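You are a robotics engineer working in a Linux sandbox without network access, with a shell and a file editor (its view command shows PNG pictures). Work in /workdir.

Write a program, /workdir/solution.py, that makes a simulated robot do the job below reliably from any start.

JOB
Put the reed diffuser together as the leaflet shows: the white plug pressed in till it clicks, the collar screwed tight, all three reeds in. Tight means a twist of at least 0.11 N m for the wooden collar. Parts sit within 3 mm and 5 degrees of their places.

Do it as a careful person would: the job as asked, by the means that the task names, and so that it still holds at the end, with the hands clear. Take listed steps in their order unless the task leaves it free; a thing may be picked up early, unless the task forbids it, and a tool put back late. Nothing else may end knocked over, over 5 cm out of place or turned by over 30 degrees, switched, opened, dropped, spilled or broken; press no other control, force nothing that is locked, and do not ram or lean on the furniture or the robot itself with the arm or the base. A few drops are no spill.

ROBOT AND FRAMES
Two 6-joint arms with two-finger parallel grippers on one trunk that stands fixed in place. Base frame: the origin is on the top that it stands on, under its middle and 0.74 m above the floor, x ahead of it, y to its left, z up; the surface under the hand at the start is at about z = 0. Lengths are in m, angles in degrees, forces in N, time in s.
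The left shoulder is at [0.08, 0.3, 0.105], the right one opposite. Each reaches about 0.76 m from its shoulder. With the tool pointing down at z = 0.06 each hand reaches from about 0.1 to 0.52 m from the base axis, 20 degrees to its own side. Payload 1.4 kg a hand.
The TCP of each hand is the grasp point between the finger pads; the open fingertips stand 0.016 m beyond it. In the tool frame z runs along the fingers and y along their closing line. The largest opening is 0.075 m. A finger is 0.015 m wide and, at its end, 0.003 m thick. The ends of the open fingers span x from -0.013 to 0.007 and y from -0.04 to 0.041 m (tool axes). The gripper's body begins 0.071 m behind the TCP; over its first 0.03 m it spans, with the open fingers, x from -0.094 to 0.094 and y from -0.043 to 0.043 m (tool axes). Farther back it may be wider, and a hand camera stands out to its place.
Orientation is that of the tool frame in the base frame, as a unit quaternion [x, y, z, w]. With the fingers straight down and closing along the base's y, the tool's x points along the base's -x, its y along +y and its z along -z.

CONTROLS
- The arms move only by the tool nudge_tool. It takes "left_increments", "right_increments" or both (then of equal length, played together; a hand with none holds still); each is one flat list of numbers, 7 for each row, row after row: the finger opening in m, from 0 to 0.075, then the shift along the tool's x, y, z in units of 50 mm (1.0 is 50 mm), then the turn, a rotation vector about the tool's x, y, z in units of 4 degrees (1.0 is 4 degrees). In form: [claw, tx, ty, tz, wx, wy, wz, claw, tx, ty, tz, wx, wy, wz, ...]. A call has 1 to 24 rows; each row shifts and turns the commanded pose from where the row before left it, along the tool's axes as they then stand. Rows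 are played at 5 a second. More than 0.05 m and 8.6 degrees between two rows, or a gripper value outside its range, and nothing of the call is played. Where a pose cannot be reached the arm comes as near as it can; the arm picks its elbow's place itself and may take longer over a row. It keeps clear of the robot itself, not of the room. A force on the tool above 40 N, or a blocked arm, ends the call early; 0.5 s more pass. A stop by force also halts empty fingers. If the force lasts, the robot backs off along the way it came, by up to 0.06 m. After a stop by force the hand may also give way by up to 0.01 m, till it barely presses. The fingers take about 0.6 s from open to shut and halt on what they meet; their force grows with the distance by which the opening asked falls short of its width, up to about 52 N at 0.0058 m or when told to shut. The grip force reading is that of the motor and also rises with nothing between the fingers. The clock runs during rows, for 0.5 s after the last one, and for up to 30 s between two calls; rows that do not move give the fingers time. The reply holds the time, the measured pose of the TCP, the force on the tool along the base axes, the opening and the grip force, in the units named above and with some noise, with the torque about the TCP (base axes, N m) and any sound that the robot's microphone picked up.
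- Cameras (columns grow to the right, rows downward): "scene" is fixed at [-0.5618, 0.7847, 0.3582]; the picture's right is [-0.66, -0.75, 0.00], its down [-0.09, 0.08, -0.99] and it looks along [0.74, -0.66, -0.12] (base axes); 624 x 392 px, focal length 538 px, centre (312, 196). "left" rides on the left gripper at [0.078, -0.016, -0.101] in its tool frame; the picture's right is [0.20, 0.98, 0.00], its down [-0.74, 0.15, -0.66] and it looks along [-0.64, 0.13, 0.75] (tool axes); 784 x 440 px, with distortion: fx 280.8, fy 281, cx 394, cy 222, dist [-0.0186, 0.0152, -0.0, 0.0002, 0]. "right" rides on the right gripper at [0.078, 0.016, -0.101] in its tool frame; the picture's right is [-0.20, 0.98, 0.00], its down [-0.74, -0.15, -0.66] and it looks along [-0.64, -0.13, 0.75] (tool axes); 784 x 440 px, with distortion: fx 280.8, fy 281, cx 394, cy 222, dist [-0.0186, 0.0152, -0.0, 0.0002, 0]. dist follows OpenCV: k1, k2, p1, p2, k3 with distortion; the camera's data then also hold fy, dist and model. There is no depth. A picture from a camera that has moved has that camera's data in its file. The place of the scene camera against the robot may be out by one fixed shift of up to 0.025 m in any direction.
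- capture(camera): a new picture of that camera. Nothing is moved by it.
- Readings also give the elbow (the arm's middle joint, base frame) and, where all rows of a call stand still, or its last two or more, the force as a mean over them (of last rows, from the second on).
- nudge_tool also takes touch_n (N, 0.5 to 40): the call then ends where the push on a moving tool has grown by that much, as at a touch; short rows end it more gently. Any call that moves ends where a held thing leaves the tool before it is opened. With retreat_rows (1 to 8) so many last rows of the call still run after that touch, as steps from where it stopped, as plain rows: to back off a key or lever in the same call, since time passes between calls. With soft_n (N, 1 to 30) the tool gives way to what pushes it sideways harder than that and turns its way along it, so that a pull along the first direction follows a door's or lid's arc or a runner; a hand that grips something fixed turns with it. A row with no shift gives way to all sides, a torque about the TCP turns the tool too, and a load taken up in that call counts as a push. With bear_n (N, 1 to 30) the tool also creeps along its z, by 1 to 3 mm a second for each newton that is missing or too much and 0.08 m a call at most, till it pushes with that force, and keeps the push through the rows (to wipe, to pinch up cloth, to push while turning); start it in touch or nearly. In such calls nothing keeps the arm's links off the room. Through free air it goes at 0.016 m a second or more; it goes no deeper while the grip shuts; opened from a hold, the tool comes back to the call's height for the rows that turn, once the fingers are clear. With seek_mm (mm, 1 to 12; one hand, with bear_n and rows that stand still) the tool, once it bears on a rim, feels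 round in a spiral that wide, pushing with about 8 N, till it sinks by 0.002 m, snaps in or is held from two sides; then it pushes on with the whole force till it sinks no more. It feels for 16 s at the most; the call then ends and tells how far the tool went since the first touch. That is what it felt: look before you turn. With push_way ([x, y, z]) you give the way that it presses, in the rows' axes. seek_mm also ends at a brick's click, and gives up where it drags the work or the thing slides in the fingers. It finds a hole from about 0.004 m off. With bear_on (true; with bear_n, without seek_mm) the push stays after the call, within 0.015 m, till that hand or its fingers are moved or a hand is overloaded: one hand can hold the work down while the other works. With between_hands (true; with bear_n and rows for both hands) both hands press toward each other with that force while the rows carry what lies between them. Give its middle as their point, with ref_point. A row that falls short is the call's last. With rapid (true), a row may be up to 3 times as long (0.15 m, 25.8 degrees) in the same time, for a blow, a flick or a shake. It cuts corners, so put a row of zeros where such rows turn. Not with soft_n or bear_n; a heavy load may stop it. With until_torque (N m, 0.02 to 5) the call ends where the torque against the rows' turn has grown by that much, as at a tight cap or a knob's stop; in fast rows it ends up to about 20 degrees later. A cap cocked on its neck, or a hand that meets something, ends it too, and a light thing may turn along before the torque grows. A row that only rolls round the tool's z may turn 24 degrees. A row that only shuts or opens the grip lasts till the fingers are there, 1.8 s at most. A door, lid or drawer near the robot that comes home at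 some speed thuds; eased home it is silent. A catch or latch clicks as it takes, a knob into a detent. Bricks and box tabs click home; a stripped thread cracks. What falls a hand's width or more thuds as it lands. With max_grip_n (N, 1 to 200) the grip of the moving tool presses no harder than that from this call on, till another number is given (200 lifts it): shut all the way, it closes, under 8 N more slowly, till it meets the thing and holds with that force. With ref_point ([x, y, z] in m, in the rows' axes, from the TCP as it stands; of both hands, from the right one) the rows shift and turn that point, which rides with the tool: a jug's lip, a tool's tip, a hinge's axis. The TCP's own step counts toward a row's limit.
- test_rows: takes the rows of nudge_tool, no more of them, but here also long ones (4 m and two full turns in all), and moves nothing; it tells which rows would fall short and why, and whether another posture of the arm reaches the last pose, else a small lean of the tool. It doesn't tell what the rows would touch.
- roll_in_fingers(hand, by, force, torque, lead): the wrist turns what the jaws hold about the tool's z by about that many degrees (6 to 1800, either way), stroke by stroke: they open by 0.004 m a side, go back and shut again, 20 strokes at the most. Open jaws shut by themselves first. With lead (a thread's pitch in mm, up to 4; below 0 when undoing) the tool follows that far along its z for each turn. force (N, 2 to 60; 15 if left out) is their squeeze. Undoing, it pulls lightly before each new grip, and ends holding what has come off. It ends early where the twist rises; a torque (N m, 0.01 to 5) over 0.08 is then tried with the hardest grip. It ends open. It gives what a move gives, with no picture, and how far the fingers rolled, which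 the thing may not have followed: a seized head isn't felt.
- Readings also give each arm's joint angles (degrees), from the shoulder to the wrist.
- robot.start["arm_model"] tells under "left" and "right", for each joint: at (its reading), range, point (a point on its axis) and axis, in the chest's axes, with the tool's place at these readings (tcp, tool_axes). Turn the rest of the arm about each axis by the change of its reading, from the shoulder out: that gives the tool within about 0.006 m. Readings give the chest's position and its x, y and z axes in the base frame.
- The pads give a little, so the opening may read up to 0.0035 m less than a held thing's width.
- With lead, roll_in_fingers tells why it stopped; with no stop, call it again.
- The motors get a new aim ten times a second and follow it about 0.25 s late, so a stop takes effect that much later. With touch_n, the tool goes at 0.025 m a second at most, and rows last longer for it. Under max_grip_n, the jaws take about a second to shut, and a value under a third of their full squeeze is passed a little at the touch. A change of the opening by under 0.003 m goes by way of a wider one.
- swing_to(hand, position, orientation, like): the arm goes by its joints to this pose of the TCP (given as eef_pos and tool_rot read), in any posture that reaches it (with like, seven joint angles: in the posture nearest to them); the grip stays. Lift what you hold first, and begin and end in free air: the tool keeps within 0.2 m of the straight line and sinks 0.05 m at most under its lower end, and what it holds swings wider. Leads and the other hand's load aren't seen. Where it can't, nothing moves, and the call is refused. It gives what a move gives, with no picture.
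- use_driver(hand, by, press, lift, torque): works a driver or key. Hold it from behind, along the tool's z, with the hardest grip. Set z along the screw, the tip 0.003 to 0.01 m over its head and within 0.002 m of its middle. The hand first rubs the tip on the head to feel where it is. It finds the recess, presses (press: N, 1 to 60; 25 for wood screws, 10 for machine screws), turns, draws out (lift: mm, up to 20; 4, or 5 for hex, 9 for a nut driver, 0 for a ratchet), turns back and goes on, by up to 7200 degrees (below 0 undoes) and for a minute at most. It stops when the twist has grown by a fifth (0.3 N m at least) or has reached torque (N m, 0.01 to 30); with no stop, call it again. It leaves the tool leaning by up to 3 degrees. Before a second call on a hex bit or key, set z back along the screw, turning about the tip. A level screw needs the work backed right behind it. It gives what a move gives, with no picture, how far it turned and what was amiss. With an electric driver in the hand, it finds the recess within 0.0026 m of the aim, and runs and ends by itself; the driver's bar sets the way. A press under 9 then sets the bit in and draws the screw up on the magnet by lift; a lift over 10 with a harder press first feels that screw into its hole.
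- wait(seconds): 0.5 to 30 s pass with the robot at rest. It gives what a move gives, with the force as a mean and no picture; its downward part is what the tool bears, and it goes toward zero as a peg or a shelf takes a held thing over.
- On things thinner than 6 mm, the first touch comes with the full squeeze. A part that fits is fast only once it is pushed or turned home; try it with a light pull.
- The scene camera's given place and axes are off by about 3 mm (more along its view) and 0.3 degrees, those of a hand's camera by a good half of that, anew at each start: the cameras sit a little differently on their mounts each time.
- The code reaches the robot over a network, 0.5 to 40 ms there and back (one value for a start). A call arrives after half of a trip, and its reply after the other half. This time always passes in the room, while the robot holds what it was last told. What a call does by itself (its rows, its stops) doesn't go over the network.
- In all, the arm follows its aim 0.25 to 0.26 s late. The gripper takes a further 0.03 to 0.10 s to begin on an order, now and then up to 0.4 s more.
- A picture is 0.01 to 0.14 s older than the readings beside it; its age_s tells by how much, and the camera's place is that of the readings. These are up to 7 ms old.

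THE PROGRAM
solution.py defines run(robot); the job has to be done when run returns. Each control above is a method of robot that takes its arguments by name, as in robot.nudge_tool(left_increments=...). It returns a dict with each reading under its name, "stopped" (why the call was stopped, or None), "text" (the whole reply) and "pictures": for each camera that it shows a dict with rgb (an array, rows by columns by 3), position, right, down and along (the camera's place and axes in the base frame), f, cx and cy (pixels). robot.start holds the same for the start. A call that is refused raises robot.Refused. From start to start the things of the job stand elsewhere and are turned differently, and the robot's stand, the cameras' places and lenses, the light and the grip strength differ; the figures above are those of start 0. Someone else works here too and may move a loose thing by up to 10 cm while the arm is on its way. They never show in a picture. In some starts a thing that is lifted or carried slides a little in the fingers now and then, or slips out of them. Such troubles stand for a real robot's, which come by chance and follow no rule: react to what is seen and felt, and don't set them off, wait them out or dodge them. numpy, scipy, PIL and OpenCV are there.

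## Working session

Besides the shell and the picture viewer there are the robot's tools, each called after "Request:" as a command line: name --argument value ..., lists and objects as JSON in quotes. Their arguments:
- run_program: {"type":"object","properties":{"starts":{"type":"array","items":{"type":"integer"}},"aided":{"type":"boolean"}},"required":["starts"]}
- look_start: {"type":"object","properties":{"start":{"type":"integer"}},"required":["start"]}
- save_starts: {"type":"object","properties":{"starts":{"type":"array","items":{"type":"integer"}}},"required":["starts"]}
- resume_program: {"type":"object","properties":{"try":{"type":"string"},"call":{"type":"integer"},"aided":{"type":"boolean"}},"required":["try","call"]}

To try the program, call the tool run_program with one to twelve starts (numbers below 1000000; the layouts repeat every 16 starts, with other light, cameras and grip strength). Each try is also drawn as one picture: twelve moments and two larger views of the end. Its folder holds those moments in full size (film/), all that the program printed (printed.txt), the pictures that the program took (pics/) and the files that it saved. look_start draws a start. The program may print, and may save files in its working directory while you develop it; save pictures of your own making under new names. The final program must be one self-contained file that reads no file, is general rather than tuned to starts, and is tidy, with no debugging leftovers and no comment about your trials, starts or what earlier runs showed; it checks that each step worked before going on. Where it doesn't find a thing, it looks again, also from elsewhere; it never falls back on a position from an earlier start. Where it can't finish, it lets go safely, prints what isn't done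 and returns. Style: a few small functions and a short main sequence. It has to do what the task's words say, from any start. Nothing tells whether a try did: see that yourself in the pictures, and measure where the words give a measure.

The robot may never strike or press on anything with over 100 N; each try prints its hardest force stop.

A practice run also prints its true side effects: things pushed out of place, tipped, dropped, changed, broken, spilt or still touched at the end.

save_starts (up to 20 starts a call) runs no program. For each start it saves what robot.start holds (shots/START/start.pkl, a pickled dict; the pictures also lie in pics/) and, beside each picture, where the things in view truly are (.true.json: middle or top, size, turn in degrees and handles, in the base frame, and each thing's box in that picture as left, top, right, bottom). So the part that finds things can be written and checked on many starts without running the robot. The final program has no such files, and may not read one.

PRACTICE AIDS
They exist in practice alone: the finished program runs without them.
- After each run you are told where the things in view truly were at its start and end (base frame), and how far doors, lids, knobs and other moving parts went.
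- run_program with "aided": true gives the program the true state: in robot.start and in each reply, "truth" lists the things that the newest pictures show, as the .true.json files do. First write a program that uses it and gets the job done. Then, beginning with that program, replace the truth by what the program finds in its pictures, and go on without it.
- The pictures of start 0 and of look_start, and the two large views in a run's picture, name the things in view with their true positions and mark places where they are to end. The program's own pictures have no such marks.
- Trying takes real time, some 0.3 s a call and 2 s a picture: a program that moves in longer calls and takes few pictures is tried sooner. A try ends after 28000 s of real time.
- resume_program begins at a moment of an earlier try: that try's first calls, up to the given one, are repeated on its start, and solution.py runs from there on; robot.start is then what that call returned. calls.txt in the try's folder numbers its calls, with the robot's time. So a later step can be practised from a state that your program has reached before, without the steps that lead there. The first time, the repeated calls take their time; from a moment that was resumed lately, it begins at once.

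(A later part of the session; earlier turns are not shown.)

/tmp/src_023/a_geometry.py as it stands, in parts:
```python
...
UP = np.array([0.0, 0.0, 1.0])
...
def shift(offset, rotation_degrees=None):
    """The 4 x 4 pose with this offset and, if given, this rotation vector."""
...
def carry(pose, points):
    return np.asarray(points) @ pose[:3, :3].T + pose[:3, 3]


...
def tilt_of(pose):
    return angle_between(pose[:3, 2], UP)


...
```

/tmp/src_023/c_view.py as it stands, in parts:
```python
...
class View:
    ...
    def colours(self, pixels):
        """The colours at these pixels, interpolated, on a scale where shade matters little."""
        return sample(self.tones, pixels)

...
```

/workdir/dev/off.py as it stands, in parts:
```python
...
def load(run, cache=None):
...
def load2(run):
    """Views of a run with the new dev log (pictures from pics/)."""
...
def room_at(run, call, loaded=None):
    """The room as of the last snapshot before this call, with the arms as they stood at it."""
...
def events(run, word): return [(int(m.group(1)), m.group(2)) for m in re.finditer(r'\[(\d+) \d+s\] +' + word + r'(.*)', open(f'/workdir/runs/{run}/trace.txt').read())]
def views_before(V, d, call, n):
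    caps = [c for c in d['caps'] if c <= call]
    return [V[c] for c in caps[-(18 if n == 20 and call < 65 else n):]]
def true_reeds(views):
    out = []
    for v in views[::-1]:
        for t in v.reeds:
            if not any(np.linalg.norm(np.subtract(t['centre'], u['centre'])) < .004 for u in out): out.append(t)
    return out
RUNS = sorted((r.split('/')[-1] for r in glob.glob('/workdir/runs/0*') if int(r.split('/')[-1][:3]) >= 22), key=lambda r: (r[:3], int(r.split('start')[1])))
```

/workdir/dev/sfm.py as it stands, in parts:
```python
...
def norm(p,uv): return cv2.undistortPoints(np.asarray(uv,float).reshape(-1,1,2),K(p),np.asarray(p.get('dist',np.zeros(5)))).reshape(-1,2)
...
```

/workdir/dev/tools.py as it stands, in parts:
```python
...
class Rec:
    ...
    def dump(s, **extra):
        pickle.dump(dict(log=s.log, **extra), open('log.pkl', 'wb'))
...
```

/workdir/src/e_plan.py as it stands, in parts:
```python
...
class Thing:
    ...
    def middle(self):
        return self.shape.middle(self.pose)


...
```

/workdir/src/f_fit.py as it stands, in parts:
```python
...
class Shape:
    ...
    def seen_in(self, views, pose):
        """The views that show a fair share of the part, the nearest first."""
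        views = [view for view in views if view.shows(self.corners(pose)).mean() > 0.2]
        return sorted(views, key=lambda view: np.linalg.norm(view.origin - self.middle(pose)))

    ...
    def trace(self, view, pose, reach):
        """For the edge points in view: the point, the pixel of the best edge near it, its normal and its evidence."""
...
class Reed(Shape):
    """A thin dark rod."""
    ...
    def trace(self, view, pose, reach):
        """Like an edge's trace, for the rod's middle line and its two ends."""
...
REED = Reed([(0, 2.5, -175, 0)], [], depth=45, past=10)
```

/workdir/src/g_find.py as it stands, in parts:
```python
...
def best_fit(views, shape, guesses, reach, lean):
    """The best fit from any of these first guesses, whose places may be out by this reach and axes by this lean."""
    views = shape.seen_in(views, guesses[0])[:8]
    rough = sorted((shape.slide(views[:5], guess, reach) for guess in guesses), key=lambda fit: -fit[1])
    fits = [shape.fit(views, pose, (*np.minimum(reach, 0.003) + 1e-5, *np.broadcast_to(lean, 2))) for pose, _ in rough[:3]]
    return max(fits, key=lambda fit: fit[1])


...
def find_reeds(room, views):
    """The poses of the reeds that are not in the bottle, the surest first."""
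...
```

```bash
cd /workdir && cat src/j_hand.py src/k_steps.py src/m_main.py
```

```text
# ---------------------------------------------------------------- taking, lining up and letting go

CARRY_GRIP, FULL_GRIP = 45, 200


def is_between_fingers(arm, shape):
    return -0.0036 < arm.width() - 2 * shape.radius < 0.002 and arm.width() > 0.001


def check_held(arm):
    if not is_between_fingers(arm, arm.held.shape):
        raise Setback(f"the {arm.held.name} has slipped out")


def sight(arm, thing):
    """Sets the thing's place right by a picture of the hand's own camera."""
    pose, quality = best_fit([arm.look()], thing.shape, [thing.pose], (0.008, 0.008, 0.0), 0.5)
    if quality < SURE[thing.shape] - 0.1:
        raise Setback(f"the {thing.name} is not seen where it was")
    thing.pose = pose


def reach_for(room, arm, thing, tool):
    """Brings the open fingers round a thing, looking at it on the way."""
    grip = np.linalg.inv(thing.pose) @ tool
    arm.set_fingers(opening_for(thing.shape))
    travel(room, arm, arm.solve(backed_off(tool)))
    for back in (0.04, 0.0):
        sight(arm, thing)
        arm.settle(thing.pose @ grip @ shift(-UP * back), tolerance=0.0005 + back)


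def grip(arm, thing, force):
    """Shuts the fingers on a thing. Returns its pose in the tool frame, as the pads centre and square it."""
    sight(arm, thing)
    if thing.shape is REED and tilt_of(thing.pose) > 80:
        sink(arm, 3, arm.pose()[2, 3] - 0.004, rows=3)
    arm.set_fingers(0.0, max_grip_n=force)
    if not is_between_fingers(arm, thing.shape):
        raise Setback(f"the fingers missed the {thing.name}")
    hold = np.linalg.inv(arm.pose()) @ thing.pose
    lean = np.degrees(np.arctan2(hold[0, 2], hold[2, 2]))
    return shift(carry(hold, -UP * thing.shape.depth) * [1, 0, 1]) @ turn("y", lean) @ shift(UP * thing.shape.depth)


def pick_up(room, arm, thing, tool):
    reach_for(room, arm, thing, tool)
    arm.hold, arm.held = grip(arm, thing, CARRY_GRIP), thing
    arm.move(*way_out(arm.aimed_pose(), thing.shape, arm.hold), step=0.015)
    check_held(arm)


def fetch(room, thing, use):
    """Takes a thing with a grip that suits its use. If there is none, it is first laid down better. Returns the arm."""
    if arm := room.holder(thing):
        if use(arm, arm.hold) > 0:
            return arm
        set_down(room, arm)
        raise Setback(f"the {thing.name} had to be laid down for a new grip")
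    arm, tool = choose_pick(room, thing, use)
    if arm:
        pick_up(room, arm, thing, tool)
        return arm
    arm, tool = choose_pick(room, thing, lambda arm, hold: EASY * (choose_laying(room, arm, thing.shape, hold) is not None))
    if arm is None:
        raise Stuck(f"there is no grip for the {thing.name}")
    pick_up(room, arm, thing, tool)
    set_down(room, arm)
    raise Setback(f"the {thing.name} had to be laid down for a new grip")


def set_down(room, arm):
    """Lays what the hand holds onto a bare spot of the table."""
    shape = arm.held.shape
    tool = choose_laying(room, arm, shape, arm.hold)
    if tool is None:
        raise Stuck(f"there is no room to lay the {arm.held.name} down")
    above, high = way_out(tool, shape, arm.hold)
    travel(room, arm, arm.solve(high))
    arm.move(above, shift(UP * 0.012) @ tool, step=0.012)
    sink(arm, 3, tool[2, 3] - 0.015)
    let_go(arm)
    rise(arm)


def let_go(arm, gap=0.016):
    if arm.held:
        arm.held.pose = arm.pose() @ arm.hold
    arm.held = None
    arm.set_fingers(min(arm.width() + gap, OPEN))


def rise(arm):
    """Draws the hand back from the work, as far as it can."""
    tool = arm.aimed_pose()
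    stops = way_out(tool, arm.held.shape, arm.hold) if arm.held else [backed_off(tool)]
    path = [arm.solve(pose) for start, end in zip([tool, *stops], stops) for pose in line_between(start, end, 0.015)]
    arm.play(list(itertools.takewhile(lambda q: arm.spare_range(q) > 1, path)))


def sink(arm, force, lowest, rows=8):
    """Lowers the tool till it bears with this force or the TCP is at its lowest."""
    heights = [arm.pose()[2, 3]]
    while len(heights) < 12 and heights[-1] > lowest and (len(heights) < 3 or heights[-2] - heights[-1] > 0.0005):
        arm.bear_down(force, rows)
        arm.relax()
        heights.append(arm.pose()[2, 3])


def measure_hold(room, arm, lookouts):
    """Measures the held part against the bottle's head, with the own camera and that of the other hand."""
    shape, hand = arm.held.shape, gripper_blocks(arm.pose(), arm.width())
    views = [view.without(*hand) for view in look_from(room, room.other(arm), lookouts)] + [arm.look()]
    check_held(arm)
    expected = arm.pose() @ arm.hold
    views = [view.without(*fitted_reeds(room)) for view in align_on_head(room, views, [shape.corners(expected)])]
    if not from_two_sides(shape.seen_in(views, expected), shape.middle(expected)):
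        raise Setback(f"the {arm.held.name} is hidden")
    pivot = shift(-UP * shape.depth)
    for leans, reach in (([0], 0.003), ([-24, -16, -8, -4, 0, 4, 8, 16, 24], 0.008)):
        guesses = [expected @ pivot @ turn("y", lean) @ np.linalg.inv(pivot) for lean in leans]
        pose, quality = best_fit(views, shape, guesses, (reach,) * 3, (0.5, 2))
        if quality > SURE[shape] + (0.03 if len(leans) == 1 else -0.1):
            arm.hold = np.linalg.inv(arm.pose()) @ pose
            return
    raise Setback(f"the {arm.held.name} is not seen in the fingers")


def line_up(room, arm, spin, offsets):
    """Brings the held part upright to the last but one of these offsets from the bottle's head, by way of the first."""
    shape = arm.held.shape

    def tool_at(offset):
        return shift(room.head().pose[:3, 3] + offset) @ turn("z", spin) @ np.linalg.inv(arm.hold)

    travel(room, arm, arm.solve(tool_at(offsets[0])))
    later = [arm.solve(tool) for tool in (*map(tool_at, offsets), backed_off(tool_at(offsets[-1])))]
    points = column(room.head().pose[:3, 3], (0.03, -0.02, 0.08) if shape is REED else (0.015, -0.005, 0.05), 0.02)
    lookouts = spread_out(viewpoints(room, room.other(arm), points, (20, 48), others=later), 2)
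    miss_allowed, tilt_allowed = (0.0006, 1.0) if shape is REED else (0.001, 3.0)
    for attempt in range(6):
        measure_hold(room, arm, lookouts)
        now, wanted = arm.pose() @ arm.hold, tool_at(offsets[-2]) @ arm.hold
        miss = carry(wanted, -UP * shape.height) - carry(now, -UP * shape.height)
        if max(np.linalg.norm(miss * [1, 1, 0.2]) / miss_allowed, tilt_of(now) / tilt_allowed) < 1 + 0.15 * attempt:
            arm.settle(shift(miss) @ arm.pose())
            return
        arm.settle(tool_at(offsets[-2] if np.linalg.norm(miss) < 0.008 or tilt_of(now) < 3 else offsets[0]), step=0.008)
    raise Setback(f"the {arm.held.name} does not come to rest over the bottle")


# ---------------------------------------------------------------- the steps of the leaflet

GAP = 0.024
TIGHT, TURN_STEP, SCREW_PUSH = 0.13, 15.0, 25.0


def set_on(room, thing, top):
    """Sets a part onto the bottle's head, where its top is to come to rest at about this height."""
    offsets = np.outer([thing.shape.height + GAP, top - room.head().pose[2, 3]], UP)

    def stance(arm, hold):
        return best_stance(stances(room, arm, thing.shape, hold, room.head().pose[:3, 3] + offsets))

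    arm = fetch(room, thing, lambda arm, hold: stance(arm, hold)[0])
    line_up(room, arm, stance(arm, arm.hold)[1], offsets)
    seat = arm.pose()[2, 3] - (offsets[0] - offsets[1])[2]
    arm.move(shift(-UP * (GAP - 0.004)) @ arm.aimed_pose(), step=0.006)
    sink(arm, 6, seat - 0.006)
    check_held(arm)
    if abs(arm.pose()[2, 3] - seat) > 0.006:
        raise Setback(f"the {thing.name} did not come to rest in its place")
    let_go(arm)
    thing.fitted = True
    room.note_head(room.bottle.pose)
    rise(arm)
    park(room)


def set_plug_in(room):
    if not room.plug.fitted:
        set_on(room, room.plug, PLUG_TOP)


def press_plug_home(room):
    """Presses on the plug's rim with both fingertips till it clicks."""
    if room.has_clicked():
        return
    arm, first, length = choose_stroke(room)
    reach_for(room, arm, room.plug, shift(room.plug.pose[:3, 3] + UP * 0.014) @ turn("z", -length / 2) @ first)
    arm.set_fingers(0.021)
    lowest = arm.pose()[2, 3] - 0.018
    for force in (6, 14, 24, 32):
        if not room.has_clicked():
            sink(arm, force, lowest)
    rise(arm)
    park(room)
    if not room.has_clicked():
        raise Setback("the plug did not click in")
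    room.note_head(room.plug.pose)


def set_collar_on(room):
    if not room.collar.fitted:
        set_on(room, room.collar, COLLAR_TOP_LOOSE)


def stroke(room, arm, hold, degrees):
    """Turns the gripped collar clockwise step by step. The hand pushes straight down and evens out every other force
    and torque, so the bottle stands flat and its grip on the table bears the twist. Returns the twist at each step."""
    start, twists, turned_before = arm.pose(), [], room.turned
    axis = carry(start @ hold, -UP * COLLAR.depth)
    asked = np.r_[UP * 0.6 * SCREW_PUSH, 0, 0, 0]
    for angle in [0, 0, *np.linspace(0, degrees, int(np.ceil(degrees / TURN_STEP)) + 1)]:
        tool = spun(start, axis, -angle)
        q = arm.solve(tool)
        arm.swing(q - arm.yielding(q, asked), still=4)
        miss = np.r_[UP, np.cross(axis - tool[:3, 3], UP)] * SCREW_PUSH - arm.wrench()
        asked[:5] += 0.6 * miss[:5]
        twists += [-miss[5]] if angle else []
        room.turned = turned_before + angle
        if is_tight(twists):
            break
    arm.swing(arm.joints())
    return twists


def is_tight(twists):
    return len(twists) >= 3 and min(twists[-3:]) > TIGHT


def screw_collar_tight(room):
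    """Screws the collar down stroke by stroke till it takes the bottle along."""
    collar, twists = room.collar, []
    arm, first, length = choose_stroke(room)
    reach_for(room, arm, collar, shift(collar.pose[:3, 3]) @ first)
    while True:
        hold = grip(arm, collar, FULL_GRIP)
        twists += stroke(room, arm, hold, length)
        let_go(arm, 0.022)
        room.note_head(arm.pose() @ hold)
        if is_tight(twists) or len(twists) * TURN_STEP > 1500:
            break
        arm.move(*(collar.pose @ turn("z", -back) @ first for back in np.arange(length - SPINS[1], -1, -SPINS[1])))
        arm.settle(collar.pose @ first, tolerance=0.001)
    rise(arm)
    park(room)
    if not is_tight(twists) or room.head_top() > COLLAR_TOP + 0.001:
        raise Setback("the collar is not down and tight")


def put_in_reed(room, reed, sector):
    """Lowers a reed into a sector of the plug till the fingers are just over the other reeds, and lets it slide home."""
    tips = [sector + unit(sector) * 0.03 + UP * 0.014, sector + UP * 0.007, sector - UP * 0.031]
    offsets = np.array(tips) + UP * REED.height

    def stance(arm, hold):
        return best_stance(stances(room, arm, REED, hold, room.collar.pose[:3, 3] + offsets))

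    arm = fetch(room, reed, lambda arm, hold: stance(arm, hold)[0])
    line_up(room, arm, stance(arm, arm.hold)[1], offsets)
    start = arm.aimed_pose()
    for depth in (0.02, 0.038):
        arm.move(shift(-UP * depth) @ start, step=0.004, still=3)
        if arm.wrench()[2] > 7:
            raise Setback("the reed stands on the plug")
    let_go(arm, 0.01)
    reed.fitted, reed.pose = True, shift((room.collar.pose[:3, 3] + sector) * LEVEL + UP * REED_TOP)
    rise(arm)
    park(room)


def put_reeds_in(room):
    while len(free := free_sectors(room)):
        loose = [reed for reed in room.reeds if not reed.fitted]
        room.at_work = min(loose, key=lambda reed: (not room.holder(reed), np.linalg.norm(reed.middle() - room.bottle.middle())))
        put_in_reed(room, room.at_work, free[0])


# ---------------------------------------------------------------- the job

ATTEMPTS = 10


def park(room):
    for arm in sorted(room.arms, key=lambda arm: -arm.pose()[2, 3]):
        if abs(arm.joints() - PARK).max() > 3:
            travel(room, arm, PARK)


def back_off(room):
    """Takes the hands away from the work. What they still carry stays in them."""
    for arm in room.arms:
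        arm.rest()
        arm.relax()
        if arm.opening == 0 and not (arm.held and is_between_fingers(arm, arm.held.shape)):
            let_go(arm)
        if arm.pose()[2, 3] < ABOVE_BOTTLE + 0.02 or arm.held:
            rise(arm)
    park(room)


def insist(room, step, thing):
    """Does a step. After a setback it backs off, finds the bottle and the thing at work anew and tries again."""
    room.at_work = thing
    for attempt in range(ATTEMPTS):
        try:
            if attempt:
                back_off(room)
                search(room, room.bottle)
                if not room.at_work.fitted and not room.holder(room.at_work):
                    search(room, room.at_work)
            return step(room)
        except Setback as setback:
            print(f"Setback: {setback}.")
    raise Stuck("there were too many setbacks")


def give_up(room):
    """Lays down what the hands still hold and takes them away."""
    try:
        back_off(room)
        for arm in room.arms:
            if arm.held:
                set_down(room, arm)
        park(room)
    except (Stuck, Setback) as trouble:
        print(f"The hands cannot be cleared, as {trouble}.")


def run(robot):
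    room = Room(robot)
    steps = [(set_plug_in, room.plug), (press_plug_home, room.plug), (set_collar_on, room.collar),
             (screw_collar_tight, room.collar), (put_reeds_in, room.reeds[0])]
    try:
        get_bearings(room)
        while steps:
            insist(room, *steps[0])
            steps.pop(0)
        print("The diffuser is put together.")
    except (Stuck, Setback) as trouble:
        give_up(room)
        print(f"Not done, as {trouble}: {', '.join(step.__name__.replace('_', ' ') for step, _ in steps)}.")
```

```bash
cd /workdir && cat dev/z_dev.py dev/off.py dev/sub.py; for f in /tmp/r1.py /tmp/r2.py /tmp/r3.py /tmp/r4.py /tmp/t3.py; do echo "## $f"; cat $f; done
```

```text
# ================= dev instrumentation
import pickle, time, glob, traceback
np.set_printoptions(precision=4, suppress=True, linewidth=200)
G = globals(); DEV = {}; REAL = {}
class Rec:
    def __init__(s, robot):
        s.robot, s.start, s.Refused, s.log, s.truth, s.t = robot, robot.start, robot.Refused, [('start', {}, robot.start)], {}, 0
    def __getattr__(s, name):
        def call(**kw):
            t0 = time.time(); r = getattr(s.robot, name)(**kw); REAL[name] = REAL.get(name, 0) + time.time() - t0; s.t = r.get('t', s.t)
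            lean = dict(r)
            if 'pictures' in r: lean['pictures'] = {k: {a: b for a, b in p.items() if a != 'rgb'} for k, p in r['pictures'].items()}
            s.log.append((name, kw, lean))
            if name == 'capture' and r.get('truth'):
                s.truth.update({t['name']: t for t in r['truth']}); s.truth['reeds'] = [t for t in r['truth'] if t['name'] == 'diffuser reed']
            if r.get('heard'): say('  HEARD', r['heard'])
            if r.get('stopped'): say('  STOPPED', r['stopped'])
            return r
        return call
LOG = open('trace.txt', 'w')
def say(*a):
    r = DEV['robot']; print(f'[{len(r.log) - 1} {r.t:.0f}s]', *a, flush=True, file=LOG)
def mm(v): return np.round(np.asarray(v) * 1000, 1).tolist()
def hook(name, after=None, before=None):
    f = G[name]
    def g(*a, **k):
        if before: before(*a, **k)
        out = f(*a, **k)
        if after: after(out, *a, **k)
        return out
    g.__name__ = name; G[name] = g
NAMES = {'plug': 'neck plug', 'collar': 'wooden collar', 'bottle': 'diffuser bottle'}
def off_truth(thing, pose):
    T = DEV['robot'].truth
    if not T or pose is None: return ''
    mid = thing.shape.middle(pose) - (UP * .05 if thing.name == 'bottle' else 0)
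    cs = T.get('reeds') if thing.name == 'reed' else [T[NAMES[thing.name]]] if NAMES[thing.name] in T else []
    if not cs: return ''
    t = min(cs, key=lambda t: np.linalg.norm(mid - t['centre']))
    return f"err {mm(mid - t['centre'])} true tilt {t['tilt']}"
def snapshot(room, tag):
    rec = DEV['robot']
    for a in room.arms: a.robot = None
    shapes = [t.shape for t in room.things]
    state = dict(arms=[{k: v for k, v in a.__dict__.items() if k not in ('robot', 'held', 'reply', 'first_view')} for a in room.arms], held=[room.things.index(a.held) if a.held else None for a in room.arms],
                 things=[{k: v for k, v in t.__dict__.items() if k != 'shape'} for t in [room.bottle, room.plug, room.collar, *room.reeds]],
                 room={k: v for k, v in room.__dict__.items() if k in ('leaflet', 'sockets', 'boards', 'turned')}, tag=tag, t=rec.t, call=len(rec.log) - 1 + DEV.get('base', 0))
    for a in room.arms: a.robot = rec
    DEV.setdefault('snaps', []).append(copy.deepcopy(state))
    say('== ' + tag, 'call', state['call'])
Q = []
hook('best_fit', lambda out, views, shape, *a, **k: Q.append(round(float(out[1]), 2)))
def qs(): out = list(Q); Q.clear(); return out
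hook('choose_pick', lambda out, room, thing, *a: say('pick', thing.name, out[0] and out[0].side, out[0] and round(angle_between(-out[1][:3, 2], thing.pose[:3, 2]))))
hook('choose_stroke', lambda out, room: say('stroke by', out[0].side, round(180 - tilt_of(out[1])), out[2]))
hook('set_down', None, lambda room, arm: say('SET DOWN'))
ATTEMPTS = 6
hook('locate', lambda out, room, thing, views: say('locate', thing.name, len(views), out, qs(), [(mm(t.middle()), round(tilt_of(t.pose)), off_truth(t, t.pose)) for t in (room.reeds if thing.name == 'reed' else [thing]) if t.pose is not None]))
hook('sight', lambda out, arm, thing: say(' sight', qs(), 'moved', mm(thing.pose[:3, 3] - DEV['was']), off_truth(thing, thing.pose)), lambda arm, thing: DEV.update(was=thing.pose[:3, 3].copy()))
hook('grip', lambda out, arm, thing, *a: say(' grip', arm.width(), mm(out[:3, 3])))
def after_hold(out, room, arm, *a):
    now = arm.pose() @ arm.hold
    say(' hold', qs(), 'tip-head', mm(carry(now, -UP * arm.held.shape.height) - room.head().pose[:3, 3]), 'tilt', round(tilt_of(now), 1), 'H', mm(arm.hold[:3, 3]), 'part', off_truth(arm.held, now), 'head', off_truth(room.head(), room.head().pose))
hook('measure_hold', after_hold)
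hook('align_on_head', lambda out, room, views, *a: say(' aligned', len(out), 'of', len(views), [int(np.linalg.norm(v.origin - room.head().pose[:3, 3]) * 100) for v in out], mm(room.head().pose[:3, 3])))
hook('sink', lambda out, arm, force, lowest, **k: say(' sink', force, 'over lowest', mm(arm.pose()[2, 3] - lowest), 'top', arm.held and mm((arm.pose() @ arm.hold)[2, 3]), arm.wrench()[:3]))
hook('stroke', lambda out, room, arm, hold, *a: say(' stroke', np.round(out, 2).tolist(), 'F', arm.wrench().round(2), 'top', mm((arm.pose() @ hold)[:3, 3])))
hook('free_sectors', lambda out, room: say('free', qs(), len(out), [(round(tilt_of(r.pose), 1), off_truth(r, r.pose)) for r in room.reeds if r.fitted]))
hook('rib_heading', lambda out, room, views: say(' ribs', out, DEV['robot'].truth.get('neck plug', {}).get('yaw')))
hook('insist', None, lambda room, step, *a: snapshot(room, step.__name__))
hook('put_in_reed', None, lambda room, *a: snapshot(room, 'put_in_reed'))
_Room = Room
class Room(_Room):
    def __init__(s, robot):
        _Room.__init__(s, robot); DEV['room'] = s
_Setback_init = Setback.__init__
def _sb(s, *a):
    _Setback_init(s, *a); say('SETBACK', *a, qs())
Setback.__init__ = _sb
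_run, _bearings, _insist = run, get_bearings, insist
def run(robot):
    rec = DEV['robot'] = Rec(robot); t0 = time.time()
    if robot.start['t'] > 1:
        for f in sorted(glob.glob('/workdir/runs/*/snaps.pkl'), reverse=True):
            start, snaps = pickle.load(open(f, 'rb'))
            hit = [s for s in snaps if abs(s['t'] - robot.start['t']) < .05]
            if hit: break
        state = hit[0]; rec.start = start; DEV['base'] = state['call']; print('resumed from', f, state['tag'])
        def restore(room):
            now = rec.wait(seconds=.5)
            for t, d in zip(room.things, state['things']): t.__dict__.update(d)
            for a, d, h in zip(room.arms, state['arms'], state['held']): a.__dict__.update(d); a.reply = now; a.held = None if h is None else room.things[h]
            room.__dict__.update(state['room'])
        def insist2(room, step, *a):
            if DEV.get('go') or step.__name__.startswith(state['tag'].replace('put_in_reed', 'put_reeds')):
                DEV['go'] = True; return _insist(room, step, *a)
        G['get_bearings'], G['insist'] = restore, insist2
    try: _run(rec)
    except Exception: say(traceback.format_exc()); print(traceback.format_exc()[-400:])
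    finally:
        pickle.dump(dict(log=rec.log, errors=[a.error for a in DEV['room'].arms]), open('log.pkl', 'wb'))
        pickle.dump((rec.start, DEV.get('snaps', [])), open('snaps.pkl', 'wb'))
        say('end; real', round(time.time() - t0), 'cpu', round(time.process_time()), {k: round(v) for k, v in REAL.items()})
import glob, json, sys
for f in sorted(glob.glob('/workdir/src/[a-y]_*.py')): exec(compile(open(f).read(), f, 'exec'))
import pickle, time
np.set_printoptions(precision=4, suppress=True, linewidth=170)
def load(run, cache=None):
    d = pickle.load(open(f'/workdir/runs/{run}/log.pkl', 'rb')); log = d['log']
    class R: start = pickle.load(open(f'/workdir/dev/cache_{cache}.pkl', 'rb'))[0] if cache is not None else log[0][2]
    arms = [Arm(R, s) for s in ('left', 'right')]
    if run[:3] in ('019', '020'): d['errors'] = pickle.load(open(f"/workdir/dev/err_{run.split('start')[1]}.pkl", 'rb'))
    for a, e in zip(arms, d['errors']): a.set_error(e)
    views = []; truth = {}
    for i, (name, kw, r) in enumerate(log):
        for a in arms:
            if name == 'nudge_tool' and a.side + '_increments' in kw: a.opening = kw[a.side + '_increments'][-7]
            if a.side + '_gripper_width' in r: a.reply = r
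        if r.get('truth'):
            truth = dict(truth); truth.update({t['name']: t for t in r['truth']}); rs = [t for t in r['truth'] if t['name'] == 'diffuser reed']
            if len(rs) == 3: truth['reeds'] = rs
        if name == 'capture' and kw['camera'] != 'scene' and 'pictures' in r:
            v = View(arms[kw['camera'] == 'right'], r['pictures'][kw['camera']]); v.truth = truth; v.index = i; v.hands = [(a.pose(), a.width()) for a in arms]; views.append(v)
    return arms, views, d
def zoom(view, point, span, size=380, curves=(), gamma=1.0):
    """A virtual upright camera aimed at the point."""
    point = np.array(point, float); z = unit(point - view.origin); x = np.cross(z, UP) if abs(z[2]) < .985 else -view.pose[:3, 0]; x = unit(x - z * (x @ z)); y = np.cross(z, x)
    g = (np.arange(size) - size / 2 + .5) / size * span
    uv = view.project(point + g[None, :, None] * x + g[:, None, None] * y).astype(np.float32)
    im = cv2.remap(view.rgb, uv[..., 0], uv[..., 1], cv2.INTER_CUBIC); im = (255 * (im / 255.) ** gamma).astype(np.uint8)
    for c in curves:
        d = np.asarray(c) - view.origin; d = d * (np.linalg.norm(point - view.origin) / (d @ z))[:, None]
        for p in np.c_[d @ x, d @ y] / span * size + size / 2 - .5: cv2.circle(im, tuple((p * 16).astype(int).tolist()), 10, (0, 255, 0), -1, cv2.LINE_AA, 4)
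    return im
def sheet(tiles, cols, path='/tmp/a.png'):
    tiles = list(tiles) + [np.zeros_like(tiles[0])] * (-len(tiles) % cols)
    cv2.imwrite(path, np.vstack([np.hstack(tiles[i:i + cols]) for i in range(0, len(tiles), cols)])[..., ::-1])
def ring(c, r, n=24): a = np.arange(n) * 2 * np.pi / n; return np.array(c) + r * np.c_[np.cos(a), np.sin(a), 0 * a]
SURV = {s: (f'020_start{s}' if s in (9, 13, 14, 15) else f'019_start{s}') for s in range(16)}
def all_truth(d):
    T = {}; reeds = []
    for _, _, r in d['log']:
        for t in r.get('truth') or []:
            if t['name'] == 'diffuser reed':
                if not any(np.linalg.norm(np.subtract(t['centre'], u['centre'])) < .02 for u in reeds): reeds.append(t)
            else: T[t['name']] = t
    T['reeds'] = reeds
    return T
def room_of(s):
    arms, views, d = load(SURV[s]); room = Room(arms[0].robot); room.arms = arms
    return room, views, all_truth(d)
def load2(run):
    """Views of a run with the new dev log (pictures from pics/)."""
    d = pickle.load(open(f'/workdir/runs/{run}/log.pkl', 'rb')); log = d['log']
    class R: start = log[0][2]
    files = [f for f in sorted(glob.glob(f'/workdir/runs/{run}/pics/*.png'), key=lambda f: int(f.split('/')[-1].split('_')[0])) if not f.split('/')[-1].startswith('000')]
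    caps = [i for i, l in enumerate(log) if l[0] == 'capture']; files = files[len(files) - len(caps):]
    arms = [Arm(R, s) for s in ('left', 'right')]
    for a, e in zip(arms, d['errors']): a.set_error(e)
    class Lazy(dict):
        def __missing__(s, i):
            for a in arms: a.reply = next(l[2] for l in log[i::-1] if a.side + '_gripper_width' in l[2])
            side = log[i][1]['camera']; p = dict(log[i][2]['pictures'][side], rgb=cv2.imread(files[caps.index(i)])[..., ::-1].copy())
            v = s[i] = View(arms[side == 'right'], p); v.hands = {a.side: (a.pose(), a.width()) for a in arms}
            v.truth = {t['name']: t for t in log[i][2].get('truth') or []}; v.reeds = [t for t in log[i][2].get('truth') or [] if t['name'] == 'diffuser reed']
            return v
    d['caps'] = caps
    return arms, Lazy(), d
def dots(view, shape, pose): return carry(pose, shape.outline(view, pose)[0])
import re
def room_at(run, call, loaded=None):
    """The room as of the last snapshot before this call, with the arms as they stood at it."""
    arms, V, d = loaded or load2(run); start, snaps = pickle.load(open(f'/workdir/runs/{run}/snaps.pkl', 'rb'))
    state = ([s for s in snaps if s['call'] <= call] or snaps[:1])[-1]; room = Room(arms[0].robot); room.arms = arms
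    for t, dd in zip(room.things, state['things']): t.__dict__.update(dd)
    for a, dd, h in zip(arms, state['arms'], state['held']):
        a.hold = dd['hold']; a.held = None if h is None else room.things[h]
        a.reply = next(l[2] for l in d['log'][call::-1] if a.side + '_gripper_width' in l[2]); a.relax()
    room.__dict__.update(state['room']); return room, V, d
def events(run, word): return [(int(m.group(1)), m.group(2)) for m in re.finditer(r'\[(\d+) \d+s\] +' + word + r'(.*)', open(f'/workdir/runs/{run}/trace.txt').read())]
def views_before(V, d, call, n):
    caps = [c for c in d['caps'] if c <= call]
    return [V[c] for c in caps[-(18 if n == 20 and call < 65 else n):]]
def true_reeds(views):
    out = []
    for v in views[::-1]:
        for t in v.reeds:
            if not any(np.linalg.norm(np.subtract(t['centre'], u['centre'])) < .004 for u in out): out.append(t)
    return out
RUNS = sorted((r.split('/')[-1] for r in glob.glob('/workdir/runs/0*') if int(r.split('/')[-1][:3]) >= 22), key=lambda r: (r[:3], int(r.split('start')[1])))
def sub(p,*pairs):
    p='/workdir/src/'+p if '/' not in p else p
    s=open(p).read()
    for a,b in zip(pairs[::2],pairs[1::2]):
        assert s.count(a)==1,(p,a,s.count(a)); s=s.replace(a,b)
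    open(p,'w').write(s)
def redef(p,name,text):
    """Replaces the top-level def of that name."""
    import re
    p='/workdir/src/'+p if '/' not in p else p
    s=open(p).read(); m=re.search(r'^def '+name+r'\(.*?(?=^\S|\Z)',s,re.S|re.M); assert m,name
    s=s[:m.start()]+(text.strip('\n')+'\n\n\n' if text else '')+s[m.end():]
    open(p,'w').write(s.rstrip('\n')+'\n')
## /tmp/r1.py
exec(open('/workdir/dev/off.py').read())
log=[]; f=Reed.agreement
def g(s,v,p): q=f(s,v,p); log.append((p,q)); return q
Reed.agreement=g
for run in RUNS[int(sys.argv[1])::2]:
    L=load2(run)
    for call,rest in events(run,'locate reed'):
        n=int(rest.split()[0])
        if n>30: continue
        room,V,d=room_at(run,call,L); views=views_before(V,d,call,n); T=true_reeds(views); log.clear()
        F=find_reeds(room,views)
        err=lambda p:min((np.linalg.norm(REED.middle(p)-t['centre'])*1000,abs(t['tilt']-tilt_of(p))) for t in T)
        print(run[2:3],run[9:],call,len(F),'of',sum(not r.fitted for r in room.reeds),' '.join(f"{'T' if err(p)[0]<10 else 'F'}{q:.2f}"+('(%.0f,%.0f)'%err(p) if err(p)[0]<10 else '') for p,q in log).replace('0.','.'),flush=True)
## /tmp/r2.py
exec(open('/workdir/dev/off.py').read())
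for run,call,snap in (('023_start12',455,453),('023_start14',466,450)):
    room,V,d=room_at(run,call); L,Rr=room.arms
    if Rr.held is None:
        Rr.held=min((r for r in room.reeds if not r.fitted),key=lambda r:np.linalg.norm(r.middle()-room.bottle.middle())); Rr.hold=hold_for(REED,40)
    print(run,'left',L.joints().round(),'right',Rr.joints().round(),Rr.pose()[:3,3])
    pts=column(room.head().pose[:3,3],(0.03,-0.02,0.08),.02)
    for rep in range(2):
        t0=time.time(); found=viewpoints(room,L,pts,(20,48)); print(len(found),round(time.time()-t0,1),sorted({round(np.degrees(np.arctan2(w[1],w[0]))/15)*15 for _,_,w in found}))
        for q in spread_out(found,2):
            for high,margin in((True,.02),(False,.012),(False,.006)):
                c=room.gauge(L,OPEN,high=high); t0=time.time(); r=find_route(c,PARK,q,margin); print('  ',q.round(),L.tool(q)[:3,3].round(2),round(c(q),3),high,r and len(r),round(time.time()-t0,1))
                if r: break
## /tmp/r3.py
exec(open('/workdir/dev/off.py').read())
for run in RUNS[int(sys.argv[1])::2]:
    if run[:3]=='022' and int(run.split('start')[1])>7: continue
    L=load2(run); picks=events(run,'pick '); grips=events(run,'grip'); holds=events(run,'hold'); sights=events(run,'sight'); line=[]
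    for k,(call,rest) in enumerate(picks):
        name,side,lean=rest.split(); nxt=picks[k+1][0] if k+1<len(picks) else 1e9
        g=[c for c,_ in grips if call<c<=nxt]; h=[r for c,r in holds if call<c<=nxt]
        if not g or not h or name=='reed': continue
        room,V,d=room_at(run,call,L); thing=getattr(room,name); sh=thing.shape
        vs=[V[c] for c,_ in sights if call<c<g[0]]; H=np.array(eval(re.search(r'H (\[.*?\])',h[-1]).group(1)))
        T=vs[0].truth[{'plug':'neck plug','collar':'wooden collar'}[name]]
        if np.linalg.norm(thing.middle()-T['centre'])>.015: continue
        res=[]
        for mode in range(3):
            P=thing.pose
            for n in range(len(vs)):
                P,q=best_fit(vs[n:n+1] if mode<2 else vs[:n+1],sh,[P],(.008,.008,.004 if mode else 0),.5)
            e=(np.linalg.inv(vs[-1].tool)@P)[:3,3]*1000-H; res.append(f'{e[0]:+.1f},{e[1]:+.1f},{e[2]:+.1f} q{q:.2f}')
        print(run[9:],name[0],side[0],lean,' | '.join(res),flush=True)
## /tmp/r4.py
exec(open('/workdir/dev/off.py').read())
NAMES = {PLUG: 'neck plug', COLLAR: 'wooden collar', BOTTLE: 'diffuser bottle'}
res=[]
for run in RUNS[int(sys.argv[1])::2]:
    L=load2(run); seen=set()
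    for call,rest in events(run,'locate '):
        name,n=rest.split()[:2]; n=int(n)
        if name=='reed' or n>24 or (call<65 and run[:3]=='022'): continue
        room,V,d=room_at(run,call,L)
        if call<65: room.plug.fitted=False
        head=room.head(); key=(name,head.name,n,sum(r.fitted for r in room.reeds))
        if key in seen: continue
        seen.add(key); views=views_before(V,d,call,n)
        shape=head.shape if name=='bottle' else getattr(room,name).shape; upright=name=='bottle'
        T=[v.truth[NAMES[shape]] for v in views if NAMES[shape] in v.truth][-1]
        z=shape.middle(shift(UP*room.head_top()))[2] if upright else shape.height*.75
        if shape is PLUG and upright: z=.098
        allowed=open_table(room,GRID.reshape(-1,3)).reshape(GRID.shape[:2])
        for spot in spots(views,shape,z,allowed,4):
            if sum(v.shows(spot) for v in views)<3: continue
            standing = shift(spot - shape.middle(np.eye(4)))
            guesses, reach, lean = ([standing], 0.002, 0.1) if upright else (resting_poses(shape, spot), 0.007, 8)
            P,q=best_fit(views,shape,guesses,(.012,.012,reach),lean)
            per=[shape.fit([v],P,(.002,.002,.002,.1,.1))[1] for v in shape.seen_in(views,P)[:8]] or [0]
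            res.append((NAMES[shape]+('^' if upright else ''),np.linalg.norm((shape.middle(P)-T['centre'])[:2])<.008,q,np.mean(per),np.median(per),np.min(per)))
pickle.dump(res,open(f'/tmp/res{sys.argv[1]}.pkl','wb'))
## /tmp/t3.py
exec(open('/workdir/dev/off.py').read())
for s in range(int(sys.argv[1]),16,int(sys.argv[2])):
    room, views, T = room_of(s)
    room.leaflet, poses, _ = pickle.load(open(f'/workdir/dev/room_{s}.pkl','rb'))
    B = room.boards = overlay(views, .009, like_board) > .4
    for t, P in zip(room.things, poses): t.pose = P
    b = room.bottle.pose[:3,3]; line=f'{s:2d} B{B.sum()*4e-6/.0225:.1f} {len(bare_spots(room))} {b[:2].round(2)}'
    def show(th, use):
        t0=time.time(); arm, tool = choose_pick(room, th, use)
        if arm is None: return f' NONE({time.time()-t0:.0f}s)'
        H = np.linalg.inv(tool) @ th.pose
        return f' {arm.side[0]}{angle_between(-H[:3,2], UP):.0f}({time.time()-t0:.0f}s)'
    lay = lambda th: (lambda arm, hold: EASY * (choose_laying(room, arm, th.shape, hold) is not None))
    for th, offs in ((room.plug, np.array([UP*.044, UP*.008])), (room.collar, np.array([UP*.061, UP*.0195]))):
        use = lambda a,h: best_stance(stances(room,a,th.shape,h,b+offs))[0]; line += ' | '+th.name[0]+show(th,use); P=th.pose; m=th.middle()*LEVEL
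        th.pose = shift(m+UP*th.shape.radius)@turn('z',RANDOM.uniform(0,360))@turn('y',90)@shift(UP*th.shape.height/2); line += ' side'+(x:=show(th,use))+(show(th,lay(th)) if 'NONE' in x else '')
        th.pose = shift(m)@turn('y',180); line += ' over'+show(th,lay(th)); th.pose=P
    offs = np.array([[.036,0,.014],[.006,0,.005],[.006,0,-.038]])+UP*(.175+.013); r=room.reeds[0]; use=lambda a,h: best_stance(stances(room,a,REED,h,b+offs))[0]
    line += ' | R'+show(r,use)
    r.pose = shift(bare_spots(room)[RANDOM.integers(20)]+UP*.0025)@turn('z',RANDOM.uniform(0,360))@turn('y',90)@shift(UP*.087); line += ' lying'+(x:=show(r,use))+(show(r,lay(r)) if 'NONE' in x else '')
    print(line, flush=True)
```

```bash
cd /workdir; ls runs | tail -30; ls runs/023_start16 | head -20
```

```text
019_start8
020_start13
020_start14
020_start15
020_start9
021_start9
022_start0
022_start1
022_start10
022_start11
022_start2
022_start3
022_start4
022_start5
022_start6
022_start7
022_start8
022_start9
023_start12
023_start13
023_start14
023_start15
023_start16
023_start17
023_start18
023_start19
023_start20
023_start21
023_start22
023_start23
calls.txt
film
film.png
log.pkl
pics
printed.txt
snaps.pkl
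solution.py
trace.txt
```

View /workdir/start0/pics/000_scene.png

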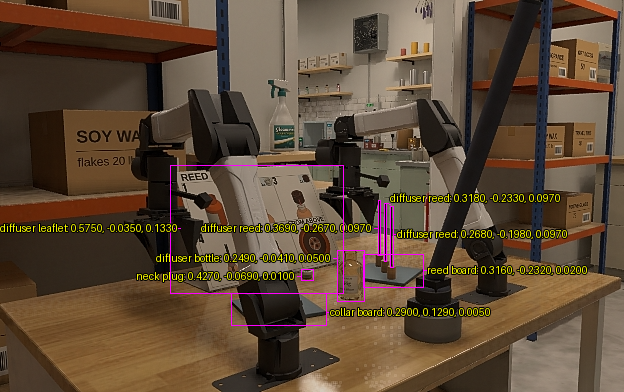

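```bash
cd /workdir && cat > /tmp/r5.py <<'E'
exec(open('/workdir/dev/off.py').read())
for run in RUNS[int(sys.argv[1])::2]:
    L=load2(run)
    call,rest=events(run,'locate reed')[0]
    room,V,d=room_at(run,call,L); views=views_before(V,d,call,20); T=true_reeds(views)
    rows=[]
    for t in T:
        P=shift(np.array(t['centre'])+UP*.0875); P,_=best_fit(views,REED,[P],(.005,)*3,1)
        for v in REED.seen_in(views,P)[:10]:
            _,px,_,st=REED.trace(v,P,3)
            if len(px)>15:
                g=v.tones.max(2)[v.free>.5]
                rows.append((np.median(v.colours(px).max(-1)),np.percentile(v.colours(px).max(-1),80),np.median(g),np.percentile(g,90),np.linalg.norm(v.origin-REED.middle(P))))
    r=np.array(rows); print(run,'reed med %.2f p80 %.2f max %.2f | img med %.2f p90 %.2f | ratio p80/p90 med %.2f max %.2f'%(np.median(r[:,0]),np.median(r[:,1]),np.percentile(r[:,1],90),np.median(r[:,2]),np.median(r[:,3]),np.median(r[:,1]/r[:,3]),np.percentile(r[:,1]/r[:,3],90)),flush=True)
E
export OMP_NUM_THREADS=1; python /tmp/r5.py 0 > /tmp/o0 & python /tmp/r5.py 1 > /tmp/o1; wait; cat /tmp/o0 /tmp/o1
```

```text
022_start0 reed med 0.37 p80 0.38 max 0.45 | img med 0.81 p90 0.89 | ratio p80/p90 med 0.44 max 0.51
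022_start2 reed med 0.37 p80 0.38 max 0.52 | img med 0.81 p90 0.90 | ratio p80/p90 med 0.43 max 0.57
022_start4 reed med 0.35 p80 0.36 max 0.39 | img med 0.78 p90 0.88 | ratio p80/p90 med 0.41 max 0.45
022_start6 reed med 0.42 p80 0.44 max 0.53 | img med 0.84 p90 0.92 | ratio p80/p90 med 0.47 max 0.56
022_start8 reed med 0.37 p80 0.37 max 0.44 | img med 0.79 p90 0.88 | ratio p80/p90 med 0.41 max 0.44
022_start10 reed med 0.45 p80 0.47 max 0.61 | img med 0.83 p90 0.91 | ratio p80/p90 med 0.51 max 0.65
023_start12 reed med 0.36 p80 0.37 max 0.39 | img med 0.79 p90 0.87 | ratio p80/p90 med 0.42 max 0.46
023_start14 reed med 0.37 p80 0.38 max 0.45 | img med 0.83 p90 0.91 | ratio p80/p90 med 0.43 max 0.47
023_start16 reed med 0.38 p80 0.39 max 0.46 | img med 0.83 p90 0.93 | ratio p80/p90 med 0.43 max 0.50
023_start18 reed med 0.36 p80 0.38 max 0.46 | img med 0.78 p90 0.84 | ratio p80/p90 med 0.44 max 0.55
023_start20 reed med 0.35 p80 0.36 max 0.40 | img med 0.78 p90 0.88 | ratio p80/p90 med 0.42 max 0.45
023_start22 reed med 0.36 p80 0.37 max 0.39 | img med 0.80 p90 0.88 | ratio p80/p90 med 0.42 max 0.45
022_start1 reed med 0.38 p80 0.39 max 0.41 | img med 0.83 p90 0.93 | ratio p80/p90 med 0.42 max 0.44
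022_start3 reed med 0.37 p80 0.38 max 0.41 | img med 0.80 p90 0.88 | ratio p80/p90 med 0.43 max 0.44
022_start5 reed med 0.36 p80 0.37 max 0.39 | img med 0.80 p90 0.90 | ratio p80/p90 med 0.41 max 0.43
022_start7 reed med 0.38 p80 0.39 max 0.51 | img med 0.86 p90 0.95 | ratio p80/p90 med 0.43 max 0.53
022_start9 reed med 0.40 p80 0.41 max 0.53 | img med 0.80 p90 0.90 | ratio p80/p90 med 0.43 max 0.58
022_start11 reed med 0.35 p80 0.36 max 0.37 | img med 0.78 p90 0.90 | ratio p80/p90 med 0.41 max 0.43
023_start13 reed med 0.42 p80 0.43 max 0.53 | img med 0.90 p90 0.98 | ratio p80/p90 med 0.45 max 0.53
023_start15 reed med 0.38 p80 0.39 max 0.42 | img med 0.81 p90 0.90 | ratio p80/p90 med 0.43 max 0.47
023_start17 reed med 0.40 p80 0.42 max 0.53 | img med 0.81 p90 0.93 | ratio p80/p90 med 0.46 max 0.57
023_start19 reed med 0.36 p80 0.36 max 0.38 | img med 0.77 p90 0.86 | ratio p80/p90 med 0.41 max 0.44
023_start21 reed med 0.42 p80 0.44 max 0.49 | img med 0.91 p90 0.99 | ratio p80/p90 med 0.45 max 0.49
023_start23 reed med 0.37 p80 0.39 max 0.49 | img med 0.82 p90 0.92 | ratio p80/p90 med 0.42 max 0.51
```

```bash
cd /workdir && cat > /tmp/r6.py <<'E'
exec(open('/workdir/dev/off.py').read())
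out=[]; f=Reed.agreement
def g(s,views,p):
    per=[]
    for v in s.seen_in(views,p)[:10]:
        pts,px,nr,st=s.trace(v,p,3)
        if len(px): per.append(dict(d=np.linalg.norm(carry(p,pts)-v.origin,axis=1),c=v.colours(px),st=st,l=v.colours(px+3.5*nr),r=v.colours(px-3.5*nr)))
    log.append((p,per)); return 1.0
Reed.agreement=g
for run in RUNS[int(sys.argv[1])::2]:
    L=load2(run)
    for call,rest in events(run,'locate reed'):
        n=int(rest.split()[0])
        if n>30: continue
        room,V,d=room_at(run,call,L); views=views_before(V,d,call,n); T=true_reeds(views); log=[]
        F=find_reeds(room,views)
        err=lambda p:min((np.linalg.norm(REED.middle(p)-t['centre'])*1000,abs(t['tilt']-tilt_of(p))) for t in T)
        out+=[(run,call,err(p),p,per) for p,per in log]
pickle.dump(out,open(f'/tmp/ag{sys.argv[1]}.pkl','wb'))
E
export OMP_NUM_THREADS=1; time (python /tmp/r6.py 0 > /tmp/o0 & python /tmp/r6.py 1 > /tmp/o1; wait); cat /tmp/o0 /tmp/o1
```

```text
real	3m3.293s
user	5m18.399s
sys	0m11.163s
```

```bash
cd /workdir && cat > /tmp/r7.py <<'E'
import pickle,numpy as np
A=sum((pickle.load(open(f'/tmp/ag{k}.pkl','rb')) for k in (0,1)),[])
def score(per,f,q=5):
    sh=[np.mean(f(p)) for p in per]
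    return sorted(sh)[len(sh)//q] if len(sh)>=3 else 0
tests={'abs.53':lambda p:(p['c'].max(-1)<.53)&(p['st']>.04),'abs.6':lambda p:(p['c'].max(-1)<.6)&(p['st']>.04),
 'dist':lambda p:(p['c'].max(-1)<.42+.4*p['d'])&(p['st']>.04),'dist2':lambda p:(p['c'].max(-1)<.45+.4*p['d'])&(p['st']>.04),
 'dist3':lambda p:(p['c'].max(-1)<.45+.4*p['d'])&(p['st']>.025),'dist4':lambda p:(p['c'].max(-1)<.45+.4*p['d']),}
for name,f in tests.items():
  for q in (5,3):
    T=sorted(score(a[4],f,q) for a in A if a[2][0]<10); F=sorted(score(a[4],f,q) for a in A if a[2][0]>=10)[::-1]
    print(name,q,len(T),len(F),'T',np.round(T[:8],2),'F',np.round(F[:8],2))
f=tests['dist2']
for a in A:
    s=score(a[4],f)
    if (a[2][0]<10 and s<.75) or (a[2][0]>=10 and s>.55): print(a[0],a[1],np.round(a[2]),round(s,2),a[3][:3,3].round(3),a[3][:3,2].round(2),[round(np.mean(f(p)),2) for p in a[4]])
E
python /tmp/r7.py | sed 's/np.float64//g'
```

```text
abs.53 5 88 46 T [0.21 0.28 0.38 0.56 0.59 0.62 0.77 0.87] F [0.79 0.67 0.46 0.44 0.33 0.27 0.17 0.17]
abs.53 3 88 46 T [0.28 0.85 0.9  0.95 0.95 1.   1.   1.  ] F [0.79 0.79 0.79 0.69 0.69 0.56 0.39 0.33]
abs.6 5 88 46 T [0.67 0.92 0.92 0.95 0.96 0.96 0.97 0.97] F [0.87 0.79 0.77 0.69 0.69 0.5  0.44 0.43]
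abs.6 3 88 46 T [1. 1. 1. 1. 1. 1. 1. 1.] F [0.91 0.87 0.79 0.79 0.79 0.77 0.77 0.56]
dist 5 88 46 T [0.92 0.95 0.96 0.96 0.97 0.97 1.   1.  ] F [0.87 0.79 0.77 0.69 0.69 0.58 0.45 0.44]
dist 3 88 46 T [1. 1. 1. 1. 1. 1. 1. 1.] F [0.94 0.87 0.79 0.79 0.79 0.77 0.77 0.58]
dist2 5 88 46 T [0.92 0.95 0.96 0.96 0.97 0.97 1.   1.  ] F [0.87 0.79 0.79 0.69 0.69 0.61 0.54 0.44]
dist2 3 88 46 T [1. 1. 1. 1. 1. 1. 1. 1.] F [0.95 0.94 0.79 0.79 0.79 0.77 0.77 0.65]
dist3 5 88 46 T [0.92 0.96 0.97 1.   1.   1.   1.   1.  ] F [0.89 0.88 0.83 0.69 0.69 0.61 0.57 0.48]
dist3 3 88 46 T [1. 1. 1. 1. 1. 1. 1. 1.] F [0.95 0.94 0.88 0.79 0.79 0.79 0.77 0.65]
dist4 5 88 46 T [0.97 1.   1.   1.   1.   1.   1.   1.  ] F [1.   1.   0.94 0.85 0.82 0.72 0.69 0.63]
dist4 3 88 46 T [1. 1. 1. 1. 1. 1. 1. 1.] F [1.   1.   0.94 0.92 0.92 0.79 0.79 0.73]
023_start16 726 [258.  84.] 0.79 [ 0.467 -0.076  0.011] [-0.    1.   -0.01] [(0.94), (1.0), (0.94), (0.79)]
023_start16 726 [235.  82.] 0.87 [ 0.446 -0.059  0.023] [-0.08  1.    0.03] [(1.0), (1.0), (0.95), (0.87)]
022_start1 60 [501.  52.] 0.79 [0.08  0.313 0.106] [ 0.31 -0.73  0.61] [(0.06), (1.0), (0.83), (0.94), (0.79)]
022_start7 60 [102.  88.] 0.61 [ 0.282 -0.192  0.004] [ 1.   -0.03 -0.02] [(0.65), (0.77), (0.67), (0.06), (0.82), (0.2), (0.67), (0.67), (0.65), (0.61)]
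022_start7 60 [36.  6.] 0.69 [ 0.267 -0.223  0.184] [0.03 0.13 0.99] [(1.0), (0.49), (0.77), (0.69), (0.9), (1.0)]
023_start23 60 [34.  4.] 0.69 [ 0.268 -0.227  0.184] [0.01 0.11 0.99] [(1.0), (0.49), (0.77), (0.69), (0.87), (1.0)]
```

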